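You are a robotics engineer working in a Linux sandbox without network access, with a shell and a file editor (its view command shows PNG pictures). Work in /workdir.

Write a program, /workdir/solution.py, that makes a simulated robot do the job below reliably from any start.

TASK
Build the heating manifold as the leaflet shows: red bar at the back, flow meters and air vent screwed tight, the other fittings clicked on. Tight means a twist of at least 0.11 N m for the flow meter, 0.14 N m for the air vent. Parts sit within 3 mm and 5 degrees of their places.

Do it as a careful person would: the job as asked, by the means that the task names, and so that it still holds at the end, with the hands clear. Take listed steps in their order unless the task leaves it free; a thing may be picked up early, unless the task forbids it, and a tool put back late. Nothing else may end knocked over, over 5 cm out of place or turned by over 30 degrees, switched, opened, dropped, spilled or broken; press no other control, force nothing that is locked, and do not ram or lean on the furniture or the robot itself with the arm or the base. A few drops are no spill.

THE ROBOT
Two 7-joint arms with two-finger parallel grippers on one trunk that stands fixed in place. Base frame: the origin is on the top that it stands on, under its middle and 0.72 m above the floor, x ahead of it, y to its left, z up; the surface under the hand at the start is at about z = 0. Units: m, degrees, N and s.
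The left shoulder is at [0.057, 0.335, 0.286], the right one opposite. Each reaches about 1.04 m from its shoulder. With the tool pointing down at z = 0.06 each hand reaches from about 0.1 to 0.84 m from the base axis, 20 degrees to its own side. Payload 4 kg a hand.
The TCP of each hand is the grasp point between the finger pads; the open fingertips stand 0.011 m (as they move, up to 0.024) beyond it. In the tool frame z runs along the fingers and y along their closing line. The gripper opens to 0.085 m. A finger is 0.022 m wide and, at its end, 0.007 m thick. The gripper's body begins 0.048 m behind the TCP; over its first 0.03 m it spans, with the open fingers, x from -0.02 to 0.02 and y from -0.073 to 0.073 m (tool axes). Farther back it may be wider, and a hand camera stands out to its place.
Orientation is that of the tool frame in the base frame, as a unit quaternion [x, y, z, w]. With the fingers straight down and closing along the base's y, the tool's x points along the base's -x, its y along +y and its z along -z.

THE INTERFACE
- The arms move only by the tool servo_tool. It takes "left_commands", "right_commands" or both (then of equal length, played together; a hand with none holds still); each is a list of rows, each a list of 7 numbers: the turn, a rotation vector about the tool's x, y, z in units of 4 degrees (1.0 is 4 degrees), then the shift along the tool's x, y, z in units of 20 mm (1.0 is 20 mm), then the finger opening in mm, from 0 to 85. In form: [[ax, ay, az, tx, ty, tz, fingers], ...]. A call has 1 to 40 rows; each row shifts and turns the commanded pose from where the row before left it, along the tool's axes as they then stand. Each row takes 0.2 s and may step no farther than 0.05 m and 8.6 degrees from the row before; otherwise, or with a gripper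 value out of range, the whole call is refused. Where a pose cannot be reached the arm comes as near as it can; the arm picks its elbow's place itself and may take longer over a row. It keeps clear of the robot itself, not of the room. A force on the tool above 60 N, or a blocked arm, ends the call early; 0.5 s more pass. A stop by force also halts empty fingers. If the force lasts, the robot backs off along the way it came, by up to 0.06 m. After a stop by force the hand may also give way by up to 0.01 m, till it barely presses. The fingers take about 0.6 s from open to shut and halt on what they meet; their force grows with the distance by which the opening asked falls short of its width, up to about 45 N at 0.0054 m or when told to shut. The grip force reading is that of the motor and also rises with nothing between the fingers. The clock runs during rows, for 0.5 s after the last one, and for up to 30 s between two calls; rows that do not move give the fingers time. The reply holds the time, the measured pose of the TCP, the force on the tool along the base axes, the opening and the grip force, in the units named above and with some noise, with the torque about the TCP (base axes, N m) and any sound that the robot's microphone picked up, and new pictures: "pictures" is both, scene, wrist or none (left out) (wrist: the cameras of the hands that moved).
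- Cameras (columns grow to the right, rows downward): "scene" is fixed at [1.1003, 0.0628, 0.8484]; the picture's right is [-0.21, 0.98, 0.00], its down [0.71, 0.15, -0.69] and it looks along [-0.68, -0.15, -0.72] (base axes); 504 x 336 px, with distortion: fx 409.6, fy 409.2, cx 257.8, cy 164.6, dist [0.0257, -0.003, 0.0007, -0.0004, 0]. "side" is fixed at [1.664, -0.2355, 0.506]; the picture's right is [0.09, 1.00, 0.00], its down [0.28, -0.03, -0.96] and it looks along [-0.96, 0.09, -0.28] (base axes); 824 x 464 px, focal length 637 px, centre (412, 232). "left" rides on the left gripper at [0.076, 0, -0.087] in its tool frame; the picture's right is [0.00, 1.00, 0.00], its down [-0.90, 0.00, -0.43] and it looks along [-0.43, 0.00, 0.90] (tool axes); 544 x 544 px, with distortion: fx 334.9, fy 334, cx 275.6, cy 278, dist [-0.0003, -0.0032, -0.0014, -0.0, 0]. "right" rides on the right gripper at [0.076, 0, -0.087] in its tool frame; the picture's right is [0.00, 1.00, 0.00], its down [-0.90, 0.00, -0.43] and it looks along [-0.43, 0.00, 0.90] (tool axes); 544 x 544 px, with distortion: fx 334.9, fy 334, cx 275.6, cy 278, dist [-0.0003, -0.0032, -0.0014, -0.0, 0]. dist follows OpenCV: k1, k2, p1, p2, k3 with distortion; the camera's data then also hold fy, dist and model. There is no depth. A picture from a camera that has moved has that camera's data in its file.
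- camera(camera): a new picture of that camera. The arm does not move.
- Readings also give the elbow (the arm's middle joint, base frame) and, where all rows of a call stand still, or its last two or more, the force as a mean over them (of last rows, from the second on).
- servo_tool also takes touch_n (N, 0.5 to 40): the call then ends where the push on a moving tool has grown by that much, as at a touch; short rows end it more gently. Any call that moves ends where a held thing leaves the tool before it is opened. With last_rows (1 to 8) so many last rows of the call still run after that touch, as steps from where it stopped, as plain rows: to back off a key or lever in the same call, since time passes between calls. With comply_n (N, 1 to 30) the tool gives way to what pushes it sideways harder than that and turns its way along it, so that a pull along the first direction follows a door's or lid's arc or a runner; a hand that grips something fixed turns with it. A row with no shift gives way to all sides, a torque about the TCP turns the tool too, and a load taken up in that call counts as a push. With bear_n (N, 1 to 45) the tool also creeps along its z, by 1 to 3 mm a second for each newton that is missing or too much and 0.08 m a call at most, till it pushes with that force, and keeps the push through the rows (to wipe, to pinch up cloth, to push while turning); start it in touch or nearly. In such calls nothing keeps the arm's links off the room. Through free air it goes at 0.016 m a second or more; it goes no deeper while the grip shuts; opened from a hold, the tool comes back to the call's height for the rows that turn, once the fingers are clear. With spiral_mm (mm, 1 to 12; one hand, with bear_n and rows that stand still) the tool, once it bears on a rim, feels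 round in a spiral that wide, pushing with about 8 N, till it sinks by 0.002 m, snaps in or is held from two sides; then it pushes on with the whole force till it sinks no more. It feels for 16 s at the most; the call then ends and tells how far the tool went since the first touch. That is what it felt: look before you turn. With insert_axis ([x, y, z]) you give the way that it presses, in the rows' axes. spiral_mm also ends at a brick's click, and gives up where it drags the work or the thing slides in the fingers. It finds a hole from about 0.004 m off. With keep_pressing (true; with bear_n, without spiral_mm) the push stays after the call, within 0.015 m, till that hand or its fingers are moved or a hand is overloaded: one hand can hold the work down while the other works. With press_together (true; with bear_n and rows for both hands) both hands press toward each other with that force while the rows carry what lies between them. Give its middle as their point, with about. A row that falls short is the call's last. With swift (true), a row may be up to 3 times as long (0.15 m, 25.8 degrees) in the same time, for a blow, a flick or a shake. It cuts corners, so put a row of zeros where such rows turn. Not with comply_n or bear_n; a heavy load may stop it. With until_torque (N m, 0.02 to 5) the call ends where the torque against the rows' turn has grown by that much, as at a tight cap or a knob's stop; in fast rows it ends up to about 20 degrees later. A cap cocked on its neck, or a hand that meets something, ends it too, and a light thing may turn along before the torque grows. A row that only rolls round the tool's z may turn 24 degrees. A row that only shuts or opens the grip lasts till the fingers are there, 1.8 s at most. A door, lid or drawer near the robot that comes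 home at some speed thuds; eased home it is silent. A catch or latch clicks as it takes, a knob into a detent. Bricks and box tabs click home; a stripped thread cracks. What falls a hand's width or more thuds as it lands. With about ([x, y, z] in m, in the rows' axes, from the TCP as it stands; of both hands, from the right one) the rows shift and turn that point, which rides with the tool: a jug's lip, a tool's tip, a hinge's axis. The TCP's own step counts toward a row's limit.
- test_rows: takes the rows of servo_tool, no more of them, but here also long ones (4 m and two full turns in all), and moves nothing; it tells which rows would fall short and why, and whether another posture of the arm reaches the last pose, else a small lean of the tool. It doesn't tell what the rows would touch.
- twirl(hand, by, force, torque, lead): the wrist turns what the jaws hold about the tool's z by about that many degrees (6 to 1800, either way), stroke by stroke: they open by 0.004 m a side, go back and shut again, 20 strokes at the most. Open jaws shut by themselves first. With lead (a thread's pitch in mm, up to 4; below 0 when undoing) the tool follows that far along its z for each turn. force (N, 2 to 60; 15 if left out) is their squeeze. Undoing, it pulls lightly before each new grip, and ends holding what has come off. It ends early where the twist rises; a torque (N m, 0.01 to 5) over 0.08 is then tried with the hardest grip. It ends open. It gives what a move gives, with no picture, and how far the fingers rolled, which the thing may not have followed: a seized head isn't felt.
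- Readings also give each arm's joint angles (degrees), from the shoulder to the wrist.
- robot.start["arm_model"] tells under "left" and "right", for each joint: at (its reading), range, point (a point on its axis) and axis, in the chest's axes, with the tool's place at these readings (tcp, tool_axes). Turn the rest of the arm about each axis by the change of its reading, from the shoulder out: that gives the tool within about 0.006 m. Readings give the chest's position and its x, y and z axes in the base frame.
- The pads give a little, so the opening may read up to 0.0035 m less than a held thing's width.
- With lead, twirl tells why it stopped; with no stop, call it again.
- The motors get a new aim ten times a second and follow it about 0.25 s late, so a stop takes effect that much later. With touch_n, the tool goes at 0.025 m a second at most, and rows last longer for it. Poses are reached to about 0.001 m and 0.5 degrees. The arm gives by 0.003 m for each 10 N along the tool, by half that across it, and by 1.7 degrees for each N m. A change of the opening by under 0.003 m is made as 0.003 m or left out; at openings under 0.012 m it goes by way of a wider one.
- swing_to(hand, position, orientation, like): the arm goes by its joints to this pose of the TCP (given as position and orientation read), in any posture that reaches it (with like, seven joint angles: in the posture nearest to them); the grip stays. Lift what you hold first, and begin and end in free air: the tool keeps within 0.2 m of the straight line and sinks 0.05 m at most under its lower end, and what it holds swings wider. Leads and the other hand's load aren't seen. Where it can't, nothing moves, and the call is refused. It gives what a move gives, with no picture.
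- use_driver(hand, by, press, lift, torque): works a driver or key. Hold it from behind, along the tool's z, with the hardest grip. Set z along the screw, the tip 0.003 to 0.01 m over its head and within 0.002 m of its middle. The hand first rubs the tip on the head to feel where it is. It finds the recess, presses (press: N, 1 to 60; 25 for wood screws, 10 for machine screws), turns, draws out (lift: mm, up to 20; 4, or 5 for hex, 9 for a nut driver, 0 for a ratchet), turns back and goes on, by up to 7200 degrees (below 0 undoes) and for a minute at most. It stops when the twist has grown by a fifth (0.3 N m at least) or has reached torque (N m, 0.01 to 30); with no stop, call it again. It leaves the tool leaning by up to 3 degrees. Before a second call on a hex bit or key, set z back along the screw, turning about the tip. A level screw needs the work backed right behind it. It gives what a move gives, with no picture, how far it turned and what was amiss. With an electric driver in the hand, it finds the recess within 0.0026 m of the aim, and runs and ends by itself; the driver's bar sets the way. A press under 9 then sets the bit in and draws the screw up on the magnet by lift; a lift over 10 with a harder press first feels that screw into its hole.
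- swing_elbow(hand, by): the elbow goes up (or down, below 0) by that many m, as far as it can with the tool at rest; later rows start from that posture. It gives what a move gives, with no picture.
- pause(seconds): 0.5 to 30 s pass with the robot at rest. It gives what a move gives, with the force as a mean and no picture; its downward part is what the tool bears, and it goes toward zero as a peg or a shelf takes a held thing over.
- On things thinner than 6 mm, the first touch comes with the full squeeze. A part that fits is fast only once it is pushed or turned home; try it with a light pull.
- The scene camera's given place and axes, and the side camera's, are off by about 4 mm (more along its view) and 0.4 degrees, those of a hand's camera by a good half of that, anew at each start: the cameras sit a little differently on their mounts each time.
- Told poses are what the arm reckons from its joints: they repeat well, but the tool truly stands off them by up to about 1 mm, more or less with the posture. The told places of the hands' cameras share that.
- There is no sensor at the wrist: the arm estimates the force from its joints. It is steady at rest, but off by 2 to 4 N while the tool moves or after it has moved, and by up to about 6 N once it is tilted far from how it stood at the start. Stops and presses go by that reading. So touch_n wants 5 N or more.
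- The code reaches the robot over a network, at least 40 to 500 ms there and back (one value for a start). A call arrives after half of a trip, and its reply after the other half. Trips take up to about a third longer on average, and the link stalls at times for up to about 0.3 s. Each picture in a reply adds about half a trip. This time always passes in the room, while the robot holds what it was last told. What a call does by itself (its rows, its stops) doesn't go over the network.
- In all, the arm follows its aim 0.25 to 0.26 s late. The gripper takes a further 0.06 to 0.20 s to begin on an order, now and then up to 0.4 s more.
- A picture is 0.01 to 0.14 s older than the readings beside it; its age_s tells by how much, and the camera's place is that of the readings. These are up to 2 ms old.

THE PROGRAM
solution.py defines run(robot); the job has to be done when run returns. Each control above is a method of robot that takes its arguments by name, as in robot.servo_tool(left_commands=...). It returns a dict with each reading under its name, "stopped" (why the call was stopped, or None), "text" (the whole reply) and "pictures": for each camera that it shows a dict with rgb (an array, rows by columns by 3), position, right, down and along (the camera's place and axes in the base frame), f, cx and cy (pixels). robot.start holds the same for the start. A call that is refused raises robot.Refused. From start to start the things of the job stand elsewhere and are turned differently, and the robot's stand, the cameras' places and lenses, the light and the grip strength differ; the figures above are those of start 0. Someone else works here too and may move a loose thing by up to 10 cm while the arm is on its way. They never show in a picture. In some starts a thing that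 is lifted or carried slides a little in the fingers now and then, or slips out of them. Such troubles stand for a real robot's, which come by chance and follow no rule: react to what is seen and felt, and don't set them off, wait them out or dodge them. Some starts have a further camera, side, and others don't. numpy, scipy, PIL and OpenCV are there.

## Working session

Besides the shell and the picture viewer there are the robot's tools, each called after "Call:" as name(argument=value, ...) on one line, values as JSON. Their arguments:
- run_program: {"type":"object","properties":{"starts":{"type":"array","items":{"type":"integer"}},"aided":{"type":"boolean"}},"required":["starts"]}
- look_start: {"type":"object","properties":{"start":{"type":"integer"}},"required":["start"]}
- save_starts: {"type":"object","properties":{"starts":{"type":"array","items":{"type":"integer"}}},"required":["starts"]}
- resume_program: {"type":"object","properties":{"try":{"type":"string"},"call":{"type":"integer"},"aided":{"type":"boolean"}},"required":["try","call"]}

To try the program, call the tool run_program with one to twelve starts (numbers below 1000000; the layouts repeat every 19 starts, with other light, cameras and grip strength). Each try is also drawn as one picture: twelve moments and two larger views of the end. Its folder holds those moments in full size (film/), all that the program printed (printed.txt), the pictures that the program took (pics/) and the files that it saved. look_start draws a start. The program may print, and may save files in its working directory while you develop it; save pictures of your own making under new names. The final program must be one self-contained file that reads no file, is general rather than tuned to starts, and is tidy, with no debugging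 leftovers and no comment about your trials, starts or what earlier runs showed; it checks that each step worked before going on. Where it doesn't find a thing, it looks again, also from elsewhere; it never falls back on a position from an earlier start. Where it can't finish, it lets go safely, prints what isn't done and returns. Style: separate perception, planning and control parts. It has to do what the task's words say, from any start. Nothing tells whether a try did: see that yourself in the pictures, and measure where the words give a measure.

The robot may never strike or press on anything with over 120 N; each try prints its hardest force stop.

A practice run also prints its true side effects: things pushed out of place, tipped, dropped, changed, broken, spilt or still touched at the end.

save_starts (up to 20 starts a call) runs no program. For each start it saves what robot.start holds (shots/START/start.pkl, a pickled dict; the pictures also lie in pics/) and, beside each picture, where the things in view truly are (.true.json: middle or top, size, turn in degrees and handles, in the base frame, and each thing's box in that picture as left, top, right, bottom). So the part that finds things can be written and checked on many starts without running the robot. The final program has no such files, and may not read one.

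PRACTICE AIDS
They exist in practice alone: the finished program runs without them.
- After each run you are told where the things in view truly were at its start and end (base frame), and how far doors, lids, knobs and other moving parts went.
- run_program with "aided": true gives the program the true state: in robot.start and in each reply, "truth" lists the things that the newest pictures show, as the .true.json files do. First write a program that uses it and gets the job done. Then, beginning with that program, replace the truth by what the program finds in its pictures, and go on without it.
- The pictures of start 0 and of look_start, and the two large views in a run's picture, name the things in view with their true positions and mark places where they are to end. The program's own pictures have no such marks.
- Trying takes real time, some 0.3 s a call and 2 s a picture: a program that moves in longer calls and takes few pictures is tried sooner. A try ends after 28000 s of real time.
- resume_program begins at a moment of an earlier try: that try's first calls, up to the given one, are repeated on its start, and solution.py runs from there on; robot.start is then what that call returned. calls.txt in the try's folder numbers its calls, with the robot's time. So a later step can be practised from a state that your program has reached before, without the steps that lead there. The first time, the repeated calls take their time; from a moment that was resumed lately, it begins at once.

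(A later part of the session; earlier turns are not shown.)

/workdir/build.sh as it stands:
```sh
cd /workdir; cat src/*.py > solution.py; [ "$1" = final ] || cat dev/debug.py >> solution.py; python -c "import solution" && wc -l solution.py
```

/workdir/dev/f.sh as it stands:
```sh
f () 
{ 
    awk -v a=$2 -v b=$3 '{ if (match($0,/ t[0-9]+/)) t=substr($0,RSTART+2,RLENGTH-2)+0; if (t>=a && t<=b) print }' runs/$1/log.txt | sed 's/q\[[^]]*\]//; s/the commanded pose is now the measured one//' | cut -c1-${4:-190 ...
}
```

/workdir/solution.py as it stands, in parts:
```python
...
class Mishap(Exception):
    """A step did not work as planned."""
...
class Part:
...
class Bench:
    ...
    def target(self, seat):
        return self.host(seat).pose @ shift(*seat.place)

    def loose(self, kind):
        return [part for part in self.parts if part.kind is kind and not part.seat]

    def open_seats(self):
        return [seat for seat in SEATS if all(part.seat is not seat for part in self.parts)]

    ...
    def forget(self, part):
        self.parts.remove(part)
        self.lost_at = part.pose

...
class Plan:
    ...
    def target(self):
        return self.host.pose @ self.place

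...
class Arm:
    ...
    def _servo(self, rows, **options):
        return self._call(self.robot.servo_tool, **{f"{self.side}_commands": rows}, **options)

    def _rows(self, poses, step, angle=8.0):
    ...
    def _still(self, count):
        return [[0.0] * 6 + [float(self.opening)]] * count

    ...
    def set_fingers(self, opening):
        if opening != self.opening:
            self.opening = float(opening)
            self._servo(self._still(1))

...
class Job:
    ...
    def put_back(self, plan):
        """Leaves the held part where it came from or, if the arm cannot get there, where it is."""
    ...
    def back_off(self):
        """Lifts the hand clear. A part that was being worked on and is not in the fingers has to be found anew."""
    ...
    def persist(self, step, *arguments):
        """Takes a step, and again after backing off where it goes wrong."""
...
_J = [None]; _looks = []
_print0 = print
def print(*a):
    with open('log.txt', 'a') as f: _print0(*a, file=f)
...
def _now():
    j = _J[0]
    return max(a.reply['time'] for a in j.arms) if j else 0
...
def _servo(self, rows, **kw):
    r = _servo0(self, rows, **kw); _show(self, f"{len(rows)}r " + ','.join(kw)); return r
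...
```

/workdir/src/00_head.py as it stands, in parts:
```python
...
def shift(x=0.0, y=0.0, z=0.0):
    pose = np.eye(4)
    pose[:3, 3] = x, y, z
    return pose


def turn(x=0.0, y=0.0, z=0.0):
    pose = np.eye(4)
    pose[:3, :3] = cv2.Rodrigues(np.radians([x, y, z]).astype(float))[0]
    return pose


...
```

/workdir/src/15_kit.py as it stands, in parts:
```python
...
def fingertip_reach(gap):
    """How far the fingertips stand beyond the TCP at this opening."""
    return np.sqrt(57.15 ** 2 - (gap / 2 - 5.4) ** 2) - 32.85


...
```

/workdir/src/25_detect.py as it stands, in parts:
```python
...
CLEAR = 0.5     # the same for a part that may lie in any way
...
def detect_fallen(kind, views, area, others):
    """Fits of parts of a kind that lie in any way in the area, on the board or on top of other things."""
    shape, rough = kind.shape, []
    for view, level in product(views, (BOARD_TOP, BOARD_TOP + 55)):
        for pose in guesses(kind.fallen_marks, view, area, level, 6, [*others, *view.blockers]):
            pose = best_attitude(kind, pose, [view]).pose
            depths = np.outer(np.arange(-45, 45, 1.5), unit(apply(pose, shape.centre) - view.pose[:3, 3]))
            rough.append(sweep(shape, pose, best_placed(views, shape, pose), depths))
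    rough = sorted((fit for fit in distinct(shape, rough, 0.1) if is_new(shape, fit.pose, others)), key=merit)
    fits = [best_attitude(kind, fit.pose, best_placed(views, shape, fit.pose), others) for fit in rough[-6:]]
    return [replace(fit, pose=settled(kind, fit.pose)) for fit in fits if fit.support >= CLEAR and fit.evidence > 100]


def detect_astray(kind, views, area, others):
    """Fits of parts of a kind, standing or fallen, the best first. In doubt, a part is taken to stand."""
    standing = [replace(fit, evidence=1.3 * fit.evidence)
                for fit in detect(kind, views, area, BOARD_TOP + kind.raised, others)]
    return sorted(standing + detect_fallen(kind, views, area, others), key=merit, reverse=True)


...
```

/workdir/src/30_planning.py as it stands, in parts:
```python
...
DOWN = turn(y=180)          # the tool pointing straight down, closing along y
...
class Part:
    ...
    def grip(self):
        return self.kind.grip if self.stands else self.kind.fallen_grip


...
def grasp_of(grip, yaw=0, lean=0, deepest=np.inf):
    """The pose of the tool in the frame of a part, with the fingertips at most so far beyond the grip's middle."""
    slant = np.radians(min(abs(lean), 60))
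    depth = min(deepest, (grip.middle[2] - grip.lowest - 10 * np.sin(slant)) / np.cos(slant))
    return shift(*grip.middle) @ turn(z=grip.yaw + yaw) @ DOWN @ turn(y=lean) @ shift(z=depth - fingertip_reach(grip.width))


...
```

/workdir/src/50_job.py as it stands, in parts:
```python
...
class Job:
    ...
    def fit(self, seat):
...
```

```bash
cd /workdir && cat dev/fall2.py dev/fall3.py dev/fall6.py dev/fall7.py; ls runs | tail -30; ls /tmp/*.txt /tmp/*.log 2>/dev/null
```

```text
exec(open('/workdir/dev/fall.py').read())
res={}
part=int(sys.argv[1])
for n,(rn,k,R,d,T) in enumerate(samples()):
    if n%2!=part: continue
    kind=KINDS[d['kind']]; views=[R.view(d['first']+i) for i in range(3)]
    others=[(KINDS[n].shape,p) for n,p in d['parts']]
    t=time.time()
    c=apply(inverse(R.F),d["spot"]); h=300 if kind.fastening=="rest" else 200
    fits=[f for f in detect_astray(kind,views,Area(R.F,around(c[0],h),around(c[1],h)),others)]
    res[rn,k]=([(f.pose,0,f.support,f.evidence) for f in fits],T,time.time()-t)
    pickle.dump(res,open(f'/workdir/v/fall{part}.pkl','wb'))
print('mean time',np.mean([r[2] for r in res.values()]))
exec(open('/workdir/dev/run.py').read())
res={}
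for p in (0,1): res.update(pickle.load(open(f'/workdir/v/fall{p}.pkl','rb')))
runs={}; seen=set(); rows={}; keep={}
for (rn,k),(fits,T,t) in sorted(res.items()):
    R=runs.setdefault(rn,None) or Run(rn); runs[rn]=R; d=R.drops()[k]; kind=KINDS[d['kind']]
    mid=lambda p:apply(p,kind.shape.centre)
    fits=[f for f in fits if apply(f[0],kind.shape.corners)[:,2].min()>-4 and not any(n==kind.name and np.linalg.norm(mid(p)-mid(f[0]))<20 for n,p in d['parts'])]
    best=[]
    for f in sorted(fits,key=lambda f:-f[3]*f[2]):
        if all(np.linalg.norm(mid(g[0])-mid(f[0]))>30 for g in best): best.append(f)
    keep[rn,k]=([(f[0],f[2]) for f in best],)
    hit=set()
    for j,(pose,s0,s,e) in enumerate(best):
        c=apply(pose,(-32.2,0,20) if kind.name.endswith(' bar') else (0,0,kind.shape.height/2)); tilt=np.degrees(np.arccos(np.clip(pose[2,2],-1,1)))
        m=[(np.linalg.norm(c-cc),tt,i) for i,(cc,tt) in enumerate(T)]; m=min(m) if m else (999,0,0)
        ok=m[0]<5 and abs(m[1]-tilt)<6
        if ok: hit.add(m[2])
        tag=('b' if rn.startswith('024') else '')+f"{rn[9:]},{k},{j}"
        if ok: rows.setdefault((kind.name,'true'),[]).append((s,f"{s:.2f}/{e:.0f}"))
        elif s>0.4: rows.setdefault((kind.name,'false'),[]).append((s,f"{tag}:{s0:.2f},{s:.2f}/{e:.0f}t{tilt:.0f}z{apply(pose,kind.shape.corners)[:,2].min():.0f}"+(f"(t{m[1]}d{m[0]:.0f})" if m[0]<25 else '')))
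    for i,(cc,tt) in enumerate(T):
        key=(rn,tuple(cc.round()))
        if key not in seen and i not in hit: rows.setdefault((kind.name,'missed'),[]).append((0,f"{rn[9:]},{k}:t{tt}z{cc[2]:.0f}"))
        seen.add(key)
for k,v in sorted(rows.items()): print(k,len(v),*[x for _,x in sorted(v,reverse=k[1]!='true')[:12]])
pickle.dump(keep,open('/workdir/v/keep.pkl','wb'))
exec(open('/workdir/dev/run.py').read())
res=pickle.load(open('/workdir/v/keep.pkl','rb'))
S=[]
for rn,k in [('0',0),('4',0),('4',1),('1',0),('3',0),('5',0),('6',0)]:
    rn='024_start'+rn; R=Run(rn); d=R.drops()[k]; kind=KINDS[d['kind']]
    S.append((kind,res[rn,k][0][0][0],[R.view(d['first']+i) for i in range(3)]))
for L in (13,14,15,16):
  out=[]
  for r in (9,9.5,10,10.5,11):
    sh=Shape(*[lathe("brass",(r,-L),(r,0),x=x) for x in CIRCUITS_X]); e=0
    for kind,p,views in S:
        occ=Shape(*[s for s in kind.shape.solids if s.centre[2]>0])
        for v in views:
            pts,n,c=outline(sh,p,v,[(occ,p)])
            if len(pts): o,cl=measure_edges(v,pts,n,c,3); e+=(cl*np.exp(-np.nan_to_num(o,nan=9)**2/0.7)).sum()
    out.append(round(e))
  print(L,out)
ims=[]
for rn,k in [('0',1),('16',0),('4',1)]:
    R=Run('024_start'+rn); d=R.drops()[k]; ims.append(np.hstack([cv2.resize(plain(R.view(d['first']+i)),(400,400)) for i in range(3)]))
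cv2.imwrite('/workdir/v/a.png',np.vstack(ims[:2]))
exec(open('/workdir/dev/fall.py').read())
def clamp(hx=8.4,hy=23.7,inner=16.9,under=18.2,top=26.3,ch=1.2,foot=0):
    return Shape(Solid("black", [(side * x, y, z) for x, z in ((hx, under), (hx, top-ch), (hx-ch, top)) for side, y in product((1, -1), (-hy, hy))]),
                   *[box("black", (-hx, hx), (s*inner,s*hy), (foot, under)) for s in (-1,1)], *[disc("white", 3.3, top+.05, y=y) for y in (-19, 19)])
S=[]
for rn,k,R,d,T in samples():
    if (rn[9:],k) in [('4',2),('2',1),('0',1),('16',1),('2',0)] and rn.startswith('021'):
        views=[R.view(d['first']+i) for i in range(3)]; others=[(KINDS[n].shape,p) for n,p in d['parts']]
        c,t=min(T,key=lambda x:np.linalg.norm((x[0]-d['spot'])[:2])-x[1])
        best=max((best_attitude(CLAMP,shift(*c+(0,0,dz-18)),views,others) for dz in (-3,0,3)),key=merit)
        print(rn,k,t,round(tilt(best.pose)),round(best.support,2),round(best.evidence),apply(best.pose,(0,0,13))-c); S.append((best.pose,views,others,t))
def score(P):
    sh=clamp(**P); return [align(sh,p,v,[5,5,5,10,10,10],o,reaches=(3,2,2)).support for p,v,o,t in S]
P=dict(hx=8.4,hy=23.7,inner=16.9,under=18.2,top=26.3,ch=1.2,foot=0); W=np.array([3 if t else 1 for *_,t in S])
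best=score(P); print(np.round(best,2))
for it in range(3):
    for key in P:
        for dlt in (0.4,-0.4):
            while True:
                Q=dict(P); Q[key]=round(P[key]+dlt,2)
                if Q['ch']<0.1: break
                s=score(Q)
                if np.dot(s,W)>np.dot(best,W)+0.005: P,best=Q,s
                else: break
    print(P,np.round(best,2))
020_start5
020_start6
020_start7
020_start8
020_start9
021_start0
021_start16
021_start2
021_start4
022_start13
022_start15
022_start17
022_start18
022_start35
022_start40
022_start42
022_start45
022_start47
022_start8
022_start9
023_start45
024_start0
024_start1
024_start16
024_start2
024_start3
024_start4
024_start5
024_start6
025_start0
```

```bash
cd /workdir && python dev/fall3.py 2>&1 | cut -c1-420
```

```text
('air vent', 'false') 4 16,8,0:0.00,0.67/236t0z20 0,8,0:0.00,0.64/227t0z20 2,7,0:0.00,0.62/170t0z32 4,7,0:0.00,0.60/159t88z31
('bar clamp', 'false') 8 0,0,0:0.00,0.61/256t9z23(t0d2) 2,1,1:0.00,0.54/141t6z16 16,2,4:0.00,0.53/102t33z9 4,0,0:0.00,0.52/124t0z22 16,1,2:0.00,0.51/107t179z19 0,3,2:0.00,0.50/133t49z16(t0d11) 16,2,3:0.00,0.48/184t0z18 0,2,2:0.00,0.41/25t0z18
('bar clamp', 'missed') 3 4,2:t90z27 4,0:t90z48 0,0:t0z37
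('bar clamp', 'true') 26 0.73/457 0.78/248 0.81/516 0.81/514 0.82/495 0.82/526 0.82/522 0.84/508 0.85/527 0.87/226 0.87/545 0.88/551
('blue valve handle', 'false') 3 16,16,0:0.00,0.85/177t12z42 4,15,0:0.00,0.78/204t0z18 2,15,0:0.00,0.76/169t88z18
('dial thermometer', 'false') 5 0,13,0:0.00,0.72/248t38z32 0,14,0:0.00,0.70/255t37z32 4,13,0:0.00,0.63/223t0z40 2,12,0:0.00,0.57/267t0z20 4,12,0:0.00,0.56/192t21z22
('dial thermometer', 'true') 4 0.56/264 0.58/273 0.59/278 0.65/202
('flow bar', 'true') 5 0.61/735 0.64/950 0.67/946 0.71/970 0.74/1034
('flow meter', 'missed') 2 4,5:t0z104 2,5:t100z37
('flow meter', 'true') 31 0.70/185 0.70/258 0.74/186 0.75/123 0.79/242 0.80/316 0.80/205 0.80/188 0.81/299 0.81/234 0.84/222 0.84/257
('red valve handle', 'false') 1 16,15,1:0.00,0.40/17t0z18
('red valve handle', 'true') 4 0.71/153 0.74/167 0.82/227 0.82/168
('return bar', 'missed') 3 5,1:t90z-701 16,0:t68z60 0,1:t135z53
('return bar', 'true') 2 0.78/713 0.79/751
('valve actuator', 'true') 39 0.78/143 0.78/218 0.81/222 0.81/201 0.81/185 0.81/401 0.82/242 0.82/192 0.83/276 0.83/198 0.84/211 0.85/218
```

```bash
cd /workdir && python - <<'E'
p='src/25_detect.py'; s=open(p).read()
s=s.replace('''for fit in fits if fit.support >= CLEAR and fit.evidence > 100]''','''for fit in fits if fit.support >= CLEAR]''')
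s=s.replace('''    return sorted(standing + detect_fallen(kind, views, area, others), key=merit, reverse=True)''','''    fits = [fit for fit in standing + detect_fallen(kind, views, area, others) if fit.evidence > 100]
    return sorted(fits, key=merit, reverse=True)''')
open(p,'w').write(s)
p='src/30_planning.py'; s=open(p).read()
s=s.replace('''    return shift(*grip.middle) @ turn(z=grip.yaw + yaw) @ DOWN @ turn(y=lean) @ shift(z=depth - fingertip_reach(grip.width))''','''    at_middle = shift(*grip.middle) @ turn(z=grip.yaw + yaw) @ DOWN @ turn(y=lean)
    return at_middle @ shift(z=depth - fingertip_reach(grip.width))''')
open(p,'w').write(s)
E
sh build.sh; awk 'length>120{print FILENAME": "FNR}' src/*.py
```

```text
1657 solution.py
```

Call:
run_program(starts=[15,45], aided=true)

```text
start 15: the program ran to its end; ended at 1496 s after 493 calls; force stops 0; side effects: none; picture: runs/026_start15/film.png
truly, at the start (base frame, m): flow bar middle [0.518, 0.009, 0.056], turned 135.0 degrees; return bar middle [0.569, 0.06, 0.056], turned 135.0 degrees; bar clamp middle [0.679, -0.17, 0.031], turned 135.0 degrees; bar clamp middle [0.713, -0.204, 0.031], turned 135.0 degrees; bar clamp middle [0.747, -0.238, 0.031], turned 135.0 degrees; bar clamp middle [0.781, -0.272, 0.031], turned 135.0 degrees; flow meter middle [0.223, 0.067, 0.052], turned 135.0 degrees; valve actuator middle [0.564, -0.277, 0.044], turned 135.0 degrees; flow meter middle [0.179, 0.111, 0.052], turned 135.0 degrees; valve actuator middle [0.617, -0.33, 0.044], turned 135.0 degrees; flow meter middle [0.135, 0.155, 0.052], turned 135.0 degrees; valve actuator middle [0.617, -0.224, 0.044], turned 135.0 degrees; flow meter middle [0.271, 0.115, 0.052], turned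 135.0 degrees; valve actuator middle [0.67, -0.277, 0.044], turned 135.0 degrees; dial thermometer middle [0.336, 0.187, 0.033], turned 135.0 degrees; red valve handle middle [0.746, -0.124, 0.028], turned 135.0 degrees
truly, at the end (base frame, m): flow bar middle [0.399, -0.111, 0.066], turned 135.0 degrees; return bar middle [0.458, -0.05, 0.066], turned 135.0 degrees; bar clamp middle [0.357, 0.051, 0.076], turned 135.0 degrees; bar clamp middle [0.297, -0.009, 0.076], turned 135.0 degrees; bar clamp middle [0.514, -0.106, 0.076], turned -45.0 degrees; bar clamp middle [0.454, -0.166, 0.076], turned -45.0 degrees; flow meter middle [0.394, -0.105, 0.113], turned 136.0 degrees; valve actuator middle [0.381, 0.025, 0.106], turned 129.0 degrees; flow meter middle [0.359, -0.07, 0.113], turned 137.0 degrees; valve actuator middle [0.417, -0.01, 0.106], turned 135.0 degrees; flow meter middle [0.323, -0.035, 0.113], turned 137.0 degrees; valve actuator middle [0.452, -0.045, 0.106], turned 135.0 degrees; flow meter middle [0.43, -0.141, 0.113], turned 136.0 degrees; valve actuator middle [0.488, -0.08, 0.106], turned 135.0 degrees; dial thermometer middle [0.541, -0.133, 0.094], turned 134.0 degrees; red valve handle middle [0.512, -0.222, 0.1], turned 135.0 degrees
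END t1496 real 2156 cpu 35 open 0

start 45: the program ran to its end; ended at 1603 s after 508 calls; force stops 0; side effects: none; picture: runs/026_start45/film.png
truly, at the start (base frame, m): flow bar middle [0.518, 0.009, 0.056], turned 135.0 degrees; return bar middle [0.569, 0.06, 0.056], turned 135.0 degrees; bar clamp middle [0.679, -0.17, 0.031], turned 135.0 degrees; bar clamp middle [0.713, -0.204, 0.031], turned 135.0 degrees; bar clamp middle [0.747, -0.238, 0.031], turned 135.0 degrees; bar clamp middle [0.781, -0.272, 0.031], turned 135.0 degrees; flow meter middle [0.223, 0.067, 0.052], turned 135.0 degrees; valve actuator middle [0.564, -0.277, 0.044], turned 135.0 degrees; flow meter middle [0.179, 0.111, 0.052], turned 135.0 degrees; valve actuator middle [0.617, -0.33, 0.044], turned 135.0 degrees; flow meter middle [0.135, 0.155, 0.052], turned 135.0 degrees; valve actuator middle [0.617, -0.224, 0.044], turned 135.0 degrees; flow meter middle [0.271, 0.115, 0.052], turned 135.0 degrees; valve actuator middle [0.67, -0.277, 0.044], turned 135.0 degrees; dial thermometer middle [0.336, 0.187, 0.033], turned 135.0 degrees; red valve handle middle [0.746, -0.124, 0.028], turned 135.0 degrees
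truly, at the end (base frame, m): flow bar middle [0.399, -0.11, 0.066], turned 135.0 degrees; return bar middle [0.459, -0.051, 0.066], turned 135.0 degrees; bar clamp middle [0.357, 0.051, 0.076], turned 135.0 degrees; bar clamp middle [0.297, -0.009, 0.076], turned 135.0 degrees; bar clamp middle [0.454, -0.166, 0.076], turned -45.0 degrees; bar clamp middle [0.513, -0.106, 0.076], turned -44.0 degrees; flow meter middle [0.394, -0.105, 0.113], turned 137.0 degrees; valve actuator middle [0.382, 0.024, 0.106], turned 135.0 degrees; flow meter middle [0.358, -0.07, 0.113], turned 137.0 degrees; valve actuator middle [0.418, -0.011, 0.106], turned 135.0 degrees; flow meter middle [0.323, -0.035, 0.113], turned 136.0 degrees; valve actuator middle [0.453, -0.046, 0.106], turned 135.0 degrees; flow meter middle [0.429, -0.14, 0.113], turned 136.0 degrees; valve actuator middle [0.489, -0.081, 0.106], turned 136.0 degrees; dial thermometer middle [0.542, -0.134, 0.094], turned 135.0 degrees; red valve handle middle [0.512, -0.222, 0.1], turned 135.0 degrees
END t1603 real 2347 cpu 85 open 0
```

```bash
cd /workdir; for r in 026_start15 026_start45; do echo $r; cat runs/$r/printed.txt; grep -E "MISHAP|Trouble|CANNOT|ASTRAY|SLID|Traceback|Stopped" runs/$r/log.txt | cut -c1-220; grep "^==" runs/$r/log.txt | awk '{printf "%s %s; ", $(NF-2), $NF}'; echo; done
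```

```text
026_start15
END t1496 real 2156 cpu 35 open 0
  HELD bar clamp SLID (74.5,-41.4,102.3|0.0|-0.3,0.0) d[ 0.  -0.   2.5] rot[-0.  0.  0.] err[ 0.  -0.   0.5] tilt 0/0 s 0.15 0.84
t148.8 136; t214.8 202; t263.4 259; t310.7 335; t358.4 409; t407.8 484; t454.9 551; t582.2 753; t710.2 960; t839.2 1155; t969.8 1360; t1099.0 1572; t1149.6 1648; t1195.8 1715; t1240.5 1782; t1293.2 1854; t1342.8 1933; t1389.1 2002; t1433.4 2075; 
026_start45
END t1603 real 2347 cpu 85 open 0
!! MISHAP the bar clamp is not where it was t372
Trouble: the bar clamp is not where it was.
  ASTRAY bar clamp 48.7s (-411.3,-195.5,18.0|-177.6|-0.0,-0.0)0.94/594 t0 err[-3.2 -0.4  0.2] tilt 0/0 (-411.2,-195.4,18.1|2.4|0.0,0.0)0.93/453 t0 err[-3.2 -0.4  0.3] tilt 0/0 (-162.4,-67.1,47.1|-89.9|-0.8,5.3)0.72/150 t
  HELD blue valve handle SLID (-199.8,-47.9,108.0|-0.0|0.1,-0.3) d[ 0.6  0.1 -1.7] rot[ 0.  0. -0.] s 0.44 0.54
t144.3 132; t214.7 204; t264.3 266; t309.4 333; t357.6 402; t376.1 419; t461.3 567; t515.7 654; t643.4 855; t775.3 1057; t904.8 1265; t1055.0 1515; t1196.5 1745; t1242.4 1812; t1288.3 1878; t1337.6 1949; t1386.2 2020; t1435.1 2097; t1489.4 2182; t1533.8 2251; 
```

View /workdir/runs/026_start15/film.png

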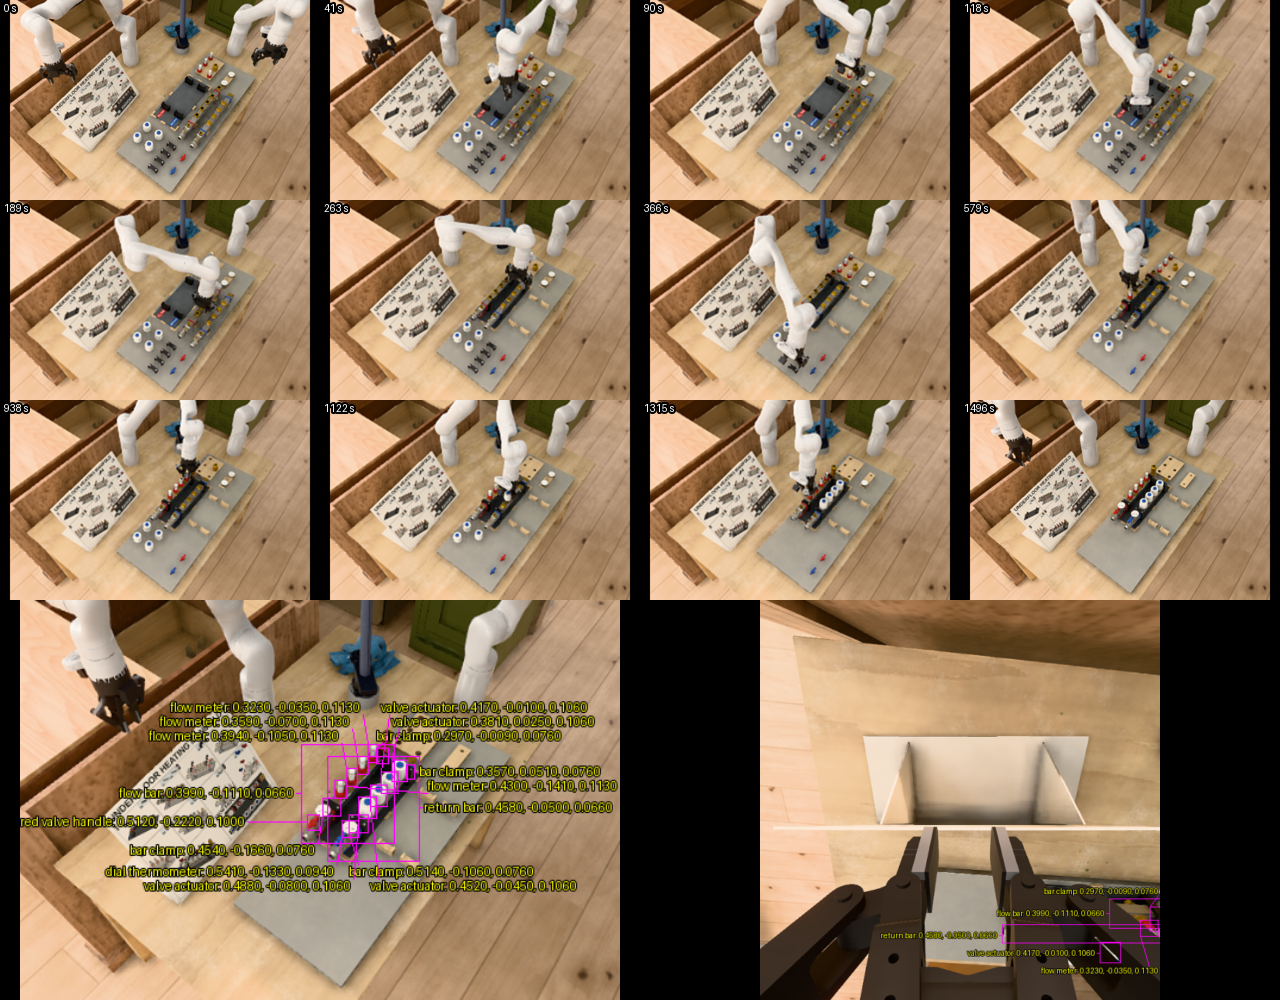

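```bash
cd /workdir && for f in runs/0{18,19,20,22,23}_*/log.txt; do if grep -q "left the tool" $f; then echo "#### $f"; grep -B3 -A1 "left the tool" $f | sed 's/q\[[^]]*\]//' | cut -c1-170; fi; done 2>/dev/null | head -70
```

```text
(no output)
```

```bash
cd /workdir && . dev/f.sh; f 026_start45 355 470 200 | head -70
```

```text
    r t357 7r  (106.8,-46.0,119.3|179.9|0.0,-0.1) F[-1.4  0.7  0.1] g60.1  
    r t358 1r pictures (106.8,-46.0,119.3|179.9|0.0,-0.1) F[-1.4  0.7  0. ] g60.1  
  LOC plate+3 (-4.1,-3.3,17.2|-0.2|-0.0,0.0) d[-0.1  0.  -0.8] s0.69
  LOC plate+1 (-4.2,-3.3,16.7|-0.2|-0.0,0.0) d[-0.1  0.  -1.3] s0.71
  LOC bar clamp+0 (106.8,-45.5,62.3|-0.2|-0.0,0.0) d[ 0.1  0.1 -0.7] s0.81 err[ 0.4  0.  -0.5] tilt 0/0
== bar clamp at (-111, 42) mm on the plate t357.6 real 402
  PLAN right part(-423.4,-119.3,18.0|179.8|-0.0,-0.0) tool(-420.5,-119.3,45.8|-0.2|12.0,-0.0) aim(-118.0,39.0,90.8|179.8|-12.0,0.0) cost 67 0.0s
    r t359 1r  (106.8,-46.0,119.3|179.9|0.0,-0.1) F[-1.4  0.7  0.1] g63.9  
    r t366 30r  (-420.2,-118.9,116.4|0.0|12.1,0.0) F[-0.5  0.6  0.7] g63.9  
    r t367 1r pictures (-420.1,-118.8,116.5|0.0|12.1,0.0) F[-0.5  0.6  0.7] g63.9  
  LOC bar clamp+0 (-423.9,-119.2,18.3|179.8|-0.0,-0.0) d[-0.4  0.1  0.3] s0.86 err[-2.2  0.2  0.5] tilt 0/0
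    r t371 17r touch_n (-421.2,-119.3,46.2|-0.4|12.1,-0.1) F[-0.8 -0.2 -0.4] g63.9  
    r t372 1r pictures (-421.3,-119.3,46.4|-0.4|12.1,-0.1) F[-0.8 -0.2 -0.4] g63.9  
  LOC bar clamp+0 (-424.2,-124.2,18.0|-179.9|-0.0,-0.0) d[-0.3 -5.   0. ] s0.04 err[-50.6  -4.8   0.2] tilt 0/0
!! MISHAP the bar clamp is not where it was t372
Trouble: the bar clamp is not where it was.
    r t373 1r  (-421.2,-119.3,46.4|-0.4|12.1,-0.1) F[-0.8 -0.1 -0.4] g76.0  
    r t375 7r  (-421.2,-119.1,85.9|-0.4|12.1,-0.1) F[-0.3 -1.  -0.4] g76.0  
== bar clamp at (-111, 42) mm on the plate t376.1 real 419
    r t380 13r  (-402.7,-45.3,230.4|-0.2|-0.3,0.0) F[-1.   1.  -0.1] g76.0  
    r t381 1r  (-402.7,-45.5,230.2|-0.2|-0.3,0.0) F[-1.   1.  -0.1] g84.9  
    r t382 1r pictures (-402.7,-45.5,230.3|-0.2|-0.3,0.0) F[-1.   1.  -0.1] g84.9  
    r t384 6r  (-368.7,-79.6,230.0|0.3|-0.1,-0.0) F[-0.3  1.   0. ] g84.9  
    r t384 1r pictures (-368.8,-79.5,230.2|0.3|-0.1,-0.0) F[-0.3  1.   0. ] g84.9  
    r t386 6r  (-325.4,-111.3,230.0|-0.1|0.4,0.0) F[-0.1  0.8 -0.7] g84.9  
    r t387 1r pictures (-325.4,-111.3,230.0|-0.1|0.4,0.0) F[-0.1  0.8 -0.8] g84.9  
  DET bar clamp 0.8s (-411.3,-195.5,18.0|-177.6|-0.0,-0.0)0.94
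    r t419 1r  (-324.5,-112.1,229.8|-0.1|0.4,0.0) F[-0.3  1.  -1.2] g63.9  
    r t421 8r  (-375.7,-119.2,113.8|-0.1|-0.2,0.2) F[-1.6  0.1  1. ] g63.9  
    r t422 1r pictures (-375.7,-119.2,113.8|-0.1|-0.2,0.2) F[-1.6  0.1  1.1] g63.9  
  LOC bar clamp+0 (-375.8,-119.6,18.2|179.9|0.0,0.0) d[-0.3  0.1  0.2] s0.89 err[-2.2 -0.3  0.4] tilt 0/0
    r t426 17r touch_n (-375.6,-119.0,43.3|-0.1|0.2,-0.2) F[-0.8 -0.2 -0.6] g63.9  
    r t427 1r pictures (-375.7,-119.3,43.8|-0.1|0.2,-0.2) F[-0.8 -0.4 -0.3] g63.9  
  LOC bar clamp+0 (-375.7,-119.4,18.5|179.9|0.0,0.0) d[0.1 0.1 0.5] s0.87 err[-2.1 -0.1  0.7] tilt 0/0
    r t429 1r  (-375.6,-119.3,43.8|-0.1|0.2,-0.2) F[-0.8 -0.3 -0.2] g48.0  
    r t430 1r pictures (-375.6,-119.3,43.8|-0.1|0.2,-0.2) F[-0.8 -0.3 -0.1] g48.0  
  GRIP bar clamp (-375.2,-118.9,18.0|179.9|0.0,0.0) d[0.5 0.5 0. ] s0.81 err[-2.3 -0.3  0.2] tilt 0/0
    r t431 4r touch_n (-375.8,-119.5,58.7|-0.1|0.2,-0.2) F[-2.1  0.3 -1.8] g48.0  
    r t439 34r  (-154.3,38.6,129.8|179.5|-0.3,0.2) F[-0.4 -1.1 -0.4] g48.0  
    r t440 1r pictures (-154.3,38.6,129.8|179.5|-0.3,0.2) F[-0.4 -1.1 -0.4] g48.0  
  HELD bar clamp  (-154.7,38.3,104.0|-0.6|-0.2,0.1) d[ 0.  -0.1 -0. ] rot[ 0. -0. -0.] err[-0.8  0.9 -1.8] tilt 0/1 s 0.87 0.87
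  LOC plate+4 (-3.9,-4.0,17.4|-0.2|-0.0,0.0) d[ 0.2 -0.7 -0.6] s0.75
  LOC plate+2 (-4.2,-3.7,17.6|-0.2|-0.0,0.0) d[-0.2  0.3 -0.4] s0.70
    r t442 5r  (-114.3,39.0,130.6|179.9|-0.3,0.2) F[-0.1 -0.3 -0.4] g48.0  
    r t444 7r touch_n (-115.0,38.9,109.8|179.9|-0.3,0.2) F[-1.1  0.4  0.4] g48.0  
    r t445 1r pictures (-115.1,38.9,110.0|179.9|-0.3,0.2) F[-1.2  0.4  0.4] g48.0  
  HELD bar clamp  (-115.5,38.5,84.2|-0.1|-0.1,0.1) d[-0.   0.1  0. ] rot[ 0. -0. -0.] err[-1.1  1.1 -1.6] tilt 0/1 s 0.79 0.79
    r t449 15r touch_n (-115.4,39.2,88.1|179.9|-0.0,-0.3) F[-1.7  1.   1.1] g48.0  stopped in row 15 (right hand): TOUCH; 
    r t451 6r  (-115.7,38.9,88.0|179.9|0.1,-0.1) F[-1.1  2.   6.9] g48.0  
    r t452 6r  (-115.6,38.8,87.8|179.9|0.2,0.1) F[-1.6  2.8 13. ] g48.0  
    r t454 6r  (-116.0,39.2,86.7|180.0|0.1,0.4) F[-0.1  4.5 17.7] g48.0  heard: snap
    r t456 4r  (-116.0,39.2,86.8|-179.9|0.1,0.3) F[-1.7  2.7  8.1] g48.0  
    r t457 3r  (-116.0,39.2,86.8|-179.9|0.1,0.3) F[-1.8  2.6  5.2] g48.0  
    r t458 1r  (-115.1,39.2,86.1|-179.9|0.4,0.0) F[-2.1  0.4  0. ] g60.1  
    r t460 7r  (-115.7,38.2,120.2|179.6|-0.1,0.1) F[-0.1  0.1  0.7] g60.1  
    r t461 1r pictures (-115.7,38.2,120.3|179.6|-0.1,0.1) F[-0.1  0.1  0.7] g60.1  
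  LOC plate+4 (-4.6,-3.7,17.6|-0.2|-0.0,0.0) d[-0.4 -0.  -0.4] s0.74
  LOC plate+2 (-4.6,-3.8,17.6|-0.2|-0.0,0.0) d[-0.  -0.  -0.4] s0.70
  LOC bar clamp+0 (-115.0,38.6,62.3|-0.2|-0.0,0.0) d[ 0.5  0.  -0.7] s0.89 err[ 0.1  0.4 -0.5] tilt 0/0
== bar clamp at (-111, -42) mm on the plate t461.3 real 567
  PLAN right part(-411.3,-195.5,18.0|-177.6|-0.0,-0.0) tool(-406.1,-195.2,46.3|2.4|20.0,0.8) aim(-120.9,-45.4,91.3|179.8|-20.0,0.1) cost 125 0.0s
    r t463 1r  (-115.7,38.2,120.2|179.6|-0.1,0.1) F[-0.1  0.1  0.7] g63.9  
    r t469 29r  (-405.5,-195.8,115.2|2.3|20.1,0.6) F[-0.9  1.4 -0.6] g63.9  
    r t470 1r pictures (-405.5,-195.7,115.5|2.3|20.1,0.6) F[-0.7  1.4 -0.6] g63.9  
  LOC bar clamp+0 (-411.2,-195.7,18.4|-177.4|-0.0,-0.0) d[ 0.1 -0.2  0.4] s0.82 err[-3.1 -0.6  0.6] tilt 0/0
```

```bash
cd /workdir && grep -l "left the tool" runs/*/*.txt | head -20; for f in $(grep -l "left the tool" runs/*/log.txt runs/*/printed.txt 2>/dev/null | grep -v -E "021_|024_"); do echo "#### $f"; grep -B2 "left the tool" $f | sed 's/q\[[^]]*\]//' | cut -c1-150; done 2>/dev/null | head -60; du -sh runs; df -h /workdir | tail -1
```

```text
runs/019_start16/printed.txt
runs/020_start12/printed.txt
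runs/020_start3/printed.txt
runs/021_start16/printed.txt
runs/022_start35/printed.txt
#### runs/019_start16/printed.txt
  LOC red valve handle (-279.4,-196.0,17.9|-0.7|0.0,0.0) d[ 0.5  0.1 -0.1] s0.65 err[-0.3  0.4 -0.4] tilt 0
    r t1641 1r  (-279.5,-195.9,46.3|178.9|-0.2,0.0) F[ 0.8 -0.6  0.5] g15.9  
    r t1644 22r  (-254.0,-95.6,124.0|178.9|0.0,0.2) F[-1.1 -0.8  0.1] g0.0  stopped in row 13 (right hand): the held thing left the tool; the commande
!! MISHAP the right arm was stopped: stopped in row 13 (right hand): the held thing left the tool; the commanded pose is now the measured one t1644
red valve handle at x = -192 mm on the flow bar: the right arm was stopped: stopped in row 13 (right hand): the held thing left the tool; the commande
#### runs/020_start12/printed.txt
    r t237 1r pictures (-29.0,-205.2,69.5|179.9|0.0,0.3) F[-0.3 -2.1  1.8] g32.0  
  GRIP return bar (-3.9,-204.1,36.0|0.1|-0.0,0.0) d[0.  0.6 0. ] s0.47 err[-0.6  0.8 -0. ] tilt 0
    r t239 16r  (-28.5,-204.8,143.7|179.9|-0.0,0.1) F[ 0.1  0.1 -0.5] g0.0  stopped in row 6 (right hand): the held thing left the tool; the commanded
!! MISHAP the right arm was stopped: stopped in row 6 (right hand): the held thing left the tool; the commanded pose is now the measured one t239
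return bar at x = 0 mm on the plate: the right arm was stopped: stopped in row 6 (right hand): the held thing left the tool; the commanded pose is now
--
    r t1307 1r pictures (-270.9,37.0,59.3|0.0|0.0,-0.1) F[ 1.6 -0.8  0.2] g40.0  
  GRIP valve actuator (-271.7,38.4,18.0|0.0|-0.0,-0.0) d[-0.3  1.2 -0. ] s0.77 err[-0.8  0.7 -0.5] tilt 0
    r t1309 30r  (-270.8,37.6,137.5|0.0|0.2,-0.2) F[ 2.  -0.3 -1.5] g0.0  stopped in row 7 (right hand): the held thing left the tool; the commanded p
!! MISHAP the right arm was stopped: stopped in row 7 (right hand): the held thing left the tool; the commanded pose is now the measured one t1309
valve actuator at x = 75 mm on the return bar: the right arm was stopped: stopped in row 7 (right hand): the held thing left the tool; the commanded p
#### runs/020_start3/printed.txt
    r t233 1r pictures (-36.1,-208.6,69.3|179.9|0.3,-0.1) F[0.  4.  0.5] g32.0  
  GRIP return bar (-11.8,-208.8,36.0|-0.2|0.0,0.0) d[-0.9  0.5  0. ] s0.42 err[ 1.  -0.5  0. ] tilt 0
    r t235 16r  (-36.4,-209.4,144.9|179.9|0.3,-0.0) F[ 0.1  0.8 -1.3] g0.0  stopped in row 6 (right hand): the held thing left the tool; the commanded
!! MISHAP the right arm was stopped: stopped in row 6 (right hand): the held thing left the tool; the commanded pose is now the measured one t235
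return bar at x = 0 mm on the plate: the right arm was stopped: stopped in row 6 (right hand): the held thing left the tool; the commanded pose is now
#### runs/022_start35/printed.txt
    r t1571 1r pictures (-372.0,-190.5,45.9|-179.4|-0.1,-0.1) F[ 0.5 -0.7  3.8] g16.0  
  GRIP blue valve handle (-371.6,-190.5,18.0|0.4|-0.0,0.0) d[ 0.1  0.1 -0. ] s0.53
    r t1574 20r  (-325.6,-138.9,125.1|-179.4|0.0,-0.2) F[0.9 0.5 2.6] g0.0  stopped in row 11 (right hand): the held thing left the tool; the commande
!! MISHAP the right arm was stopped: stopped in row 11 (right hand): the held thing left the tool; the commanded pose is now the measured one t1574
blue valve handle at (-192, 0) mm on the return bar: the right arm was stopped: stopped in row 11 (right hand): the held thing left the tool; the comm
2.2G	runs
/dev/vda        252G  3.7G   78G   5% /
```

```bash
cd /workdir && cat > dev/x_slip.py <<'E'

import random as _random
_rng = [None]; _dropped = set(); _seat = [None]
_P = dict(rest=0.3, click=0.33, screw=0.3)
_fit1 = Job.fit
def _fit2(self, seat):
    _seat[0] = seat; return _fit1(self, seat)
Job.fit = _fit2
_fo0 = Arm.follow
def _fo(self, poses, step=35.0):
    j = _J[0]
    if j and j.held and j.plan.arm is self and j.plan.tries == 1 and not j.plan.for_fallen and _seat[0] not in _dropped and len(poses) > 3:
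        _dropped.add(_seat[0])
        rng = _rng[0] = _rng[0] or _random.Random(int(1e4 * abs(j.bench.frame[0, 3])))
        kind = j.plan.part.kind
        if rng.random() < _P[kind.fastening]:
            rows = self._rows(poses, step)
            k = min(len(rows), 38, 3 + (rng.randint(0, 5) if kind.fastening == 'rest' else rng.choice([rng.randint(0, 6), rng.randint(3, 14), rng.randint(0, len(rows))])))
            rows = rows[:k]; wide = min(85.0, j.plan.grip.width + 25)
            for r in rows[-3:]: r[6] = wide
            self.opening = wide
            self._servo(rows + self._still(2))
            self.set_fingers(0)
            print(f'## DROP {kind.name} at row {k} t{_now():.0f}')
            raise Mishap('dev drop')
    return _fo0(self, poses, step)
Arm.follow = _fo
def _assemble(self):
    for seat in self.bench.open_seats():
        try: self.persist(self.fit, seat)
        except Mishap:
            print(f'## GIVEUP {seat} t{_now():.0f}'); _print0('GIVEUP', seat, f't{_now():.0f}')
            if seat.kind.fastening == 'rest': raise
            self.back_off()
            if self.held: self.put_back(self.plan)
            for p in self.bench.loose(seat.kind):
                if not p.stands: self.bench.forget(p)
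            self.bench.parts.append(Part(seat.kind, self.bench.target(seat), seat))
E
sh build.sh; cat dev/x_slip.py >> solution.py; python -c "import solution"
```

```text
1657 solution.py
```

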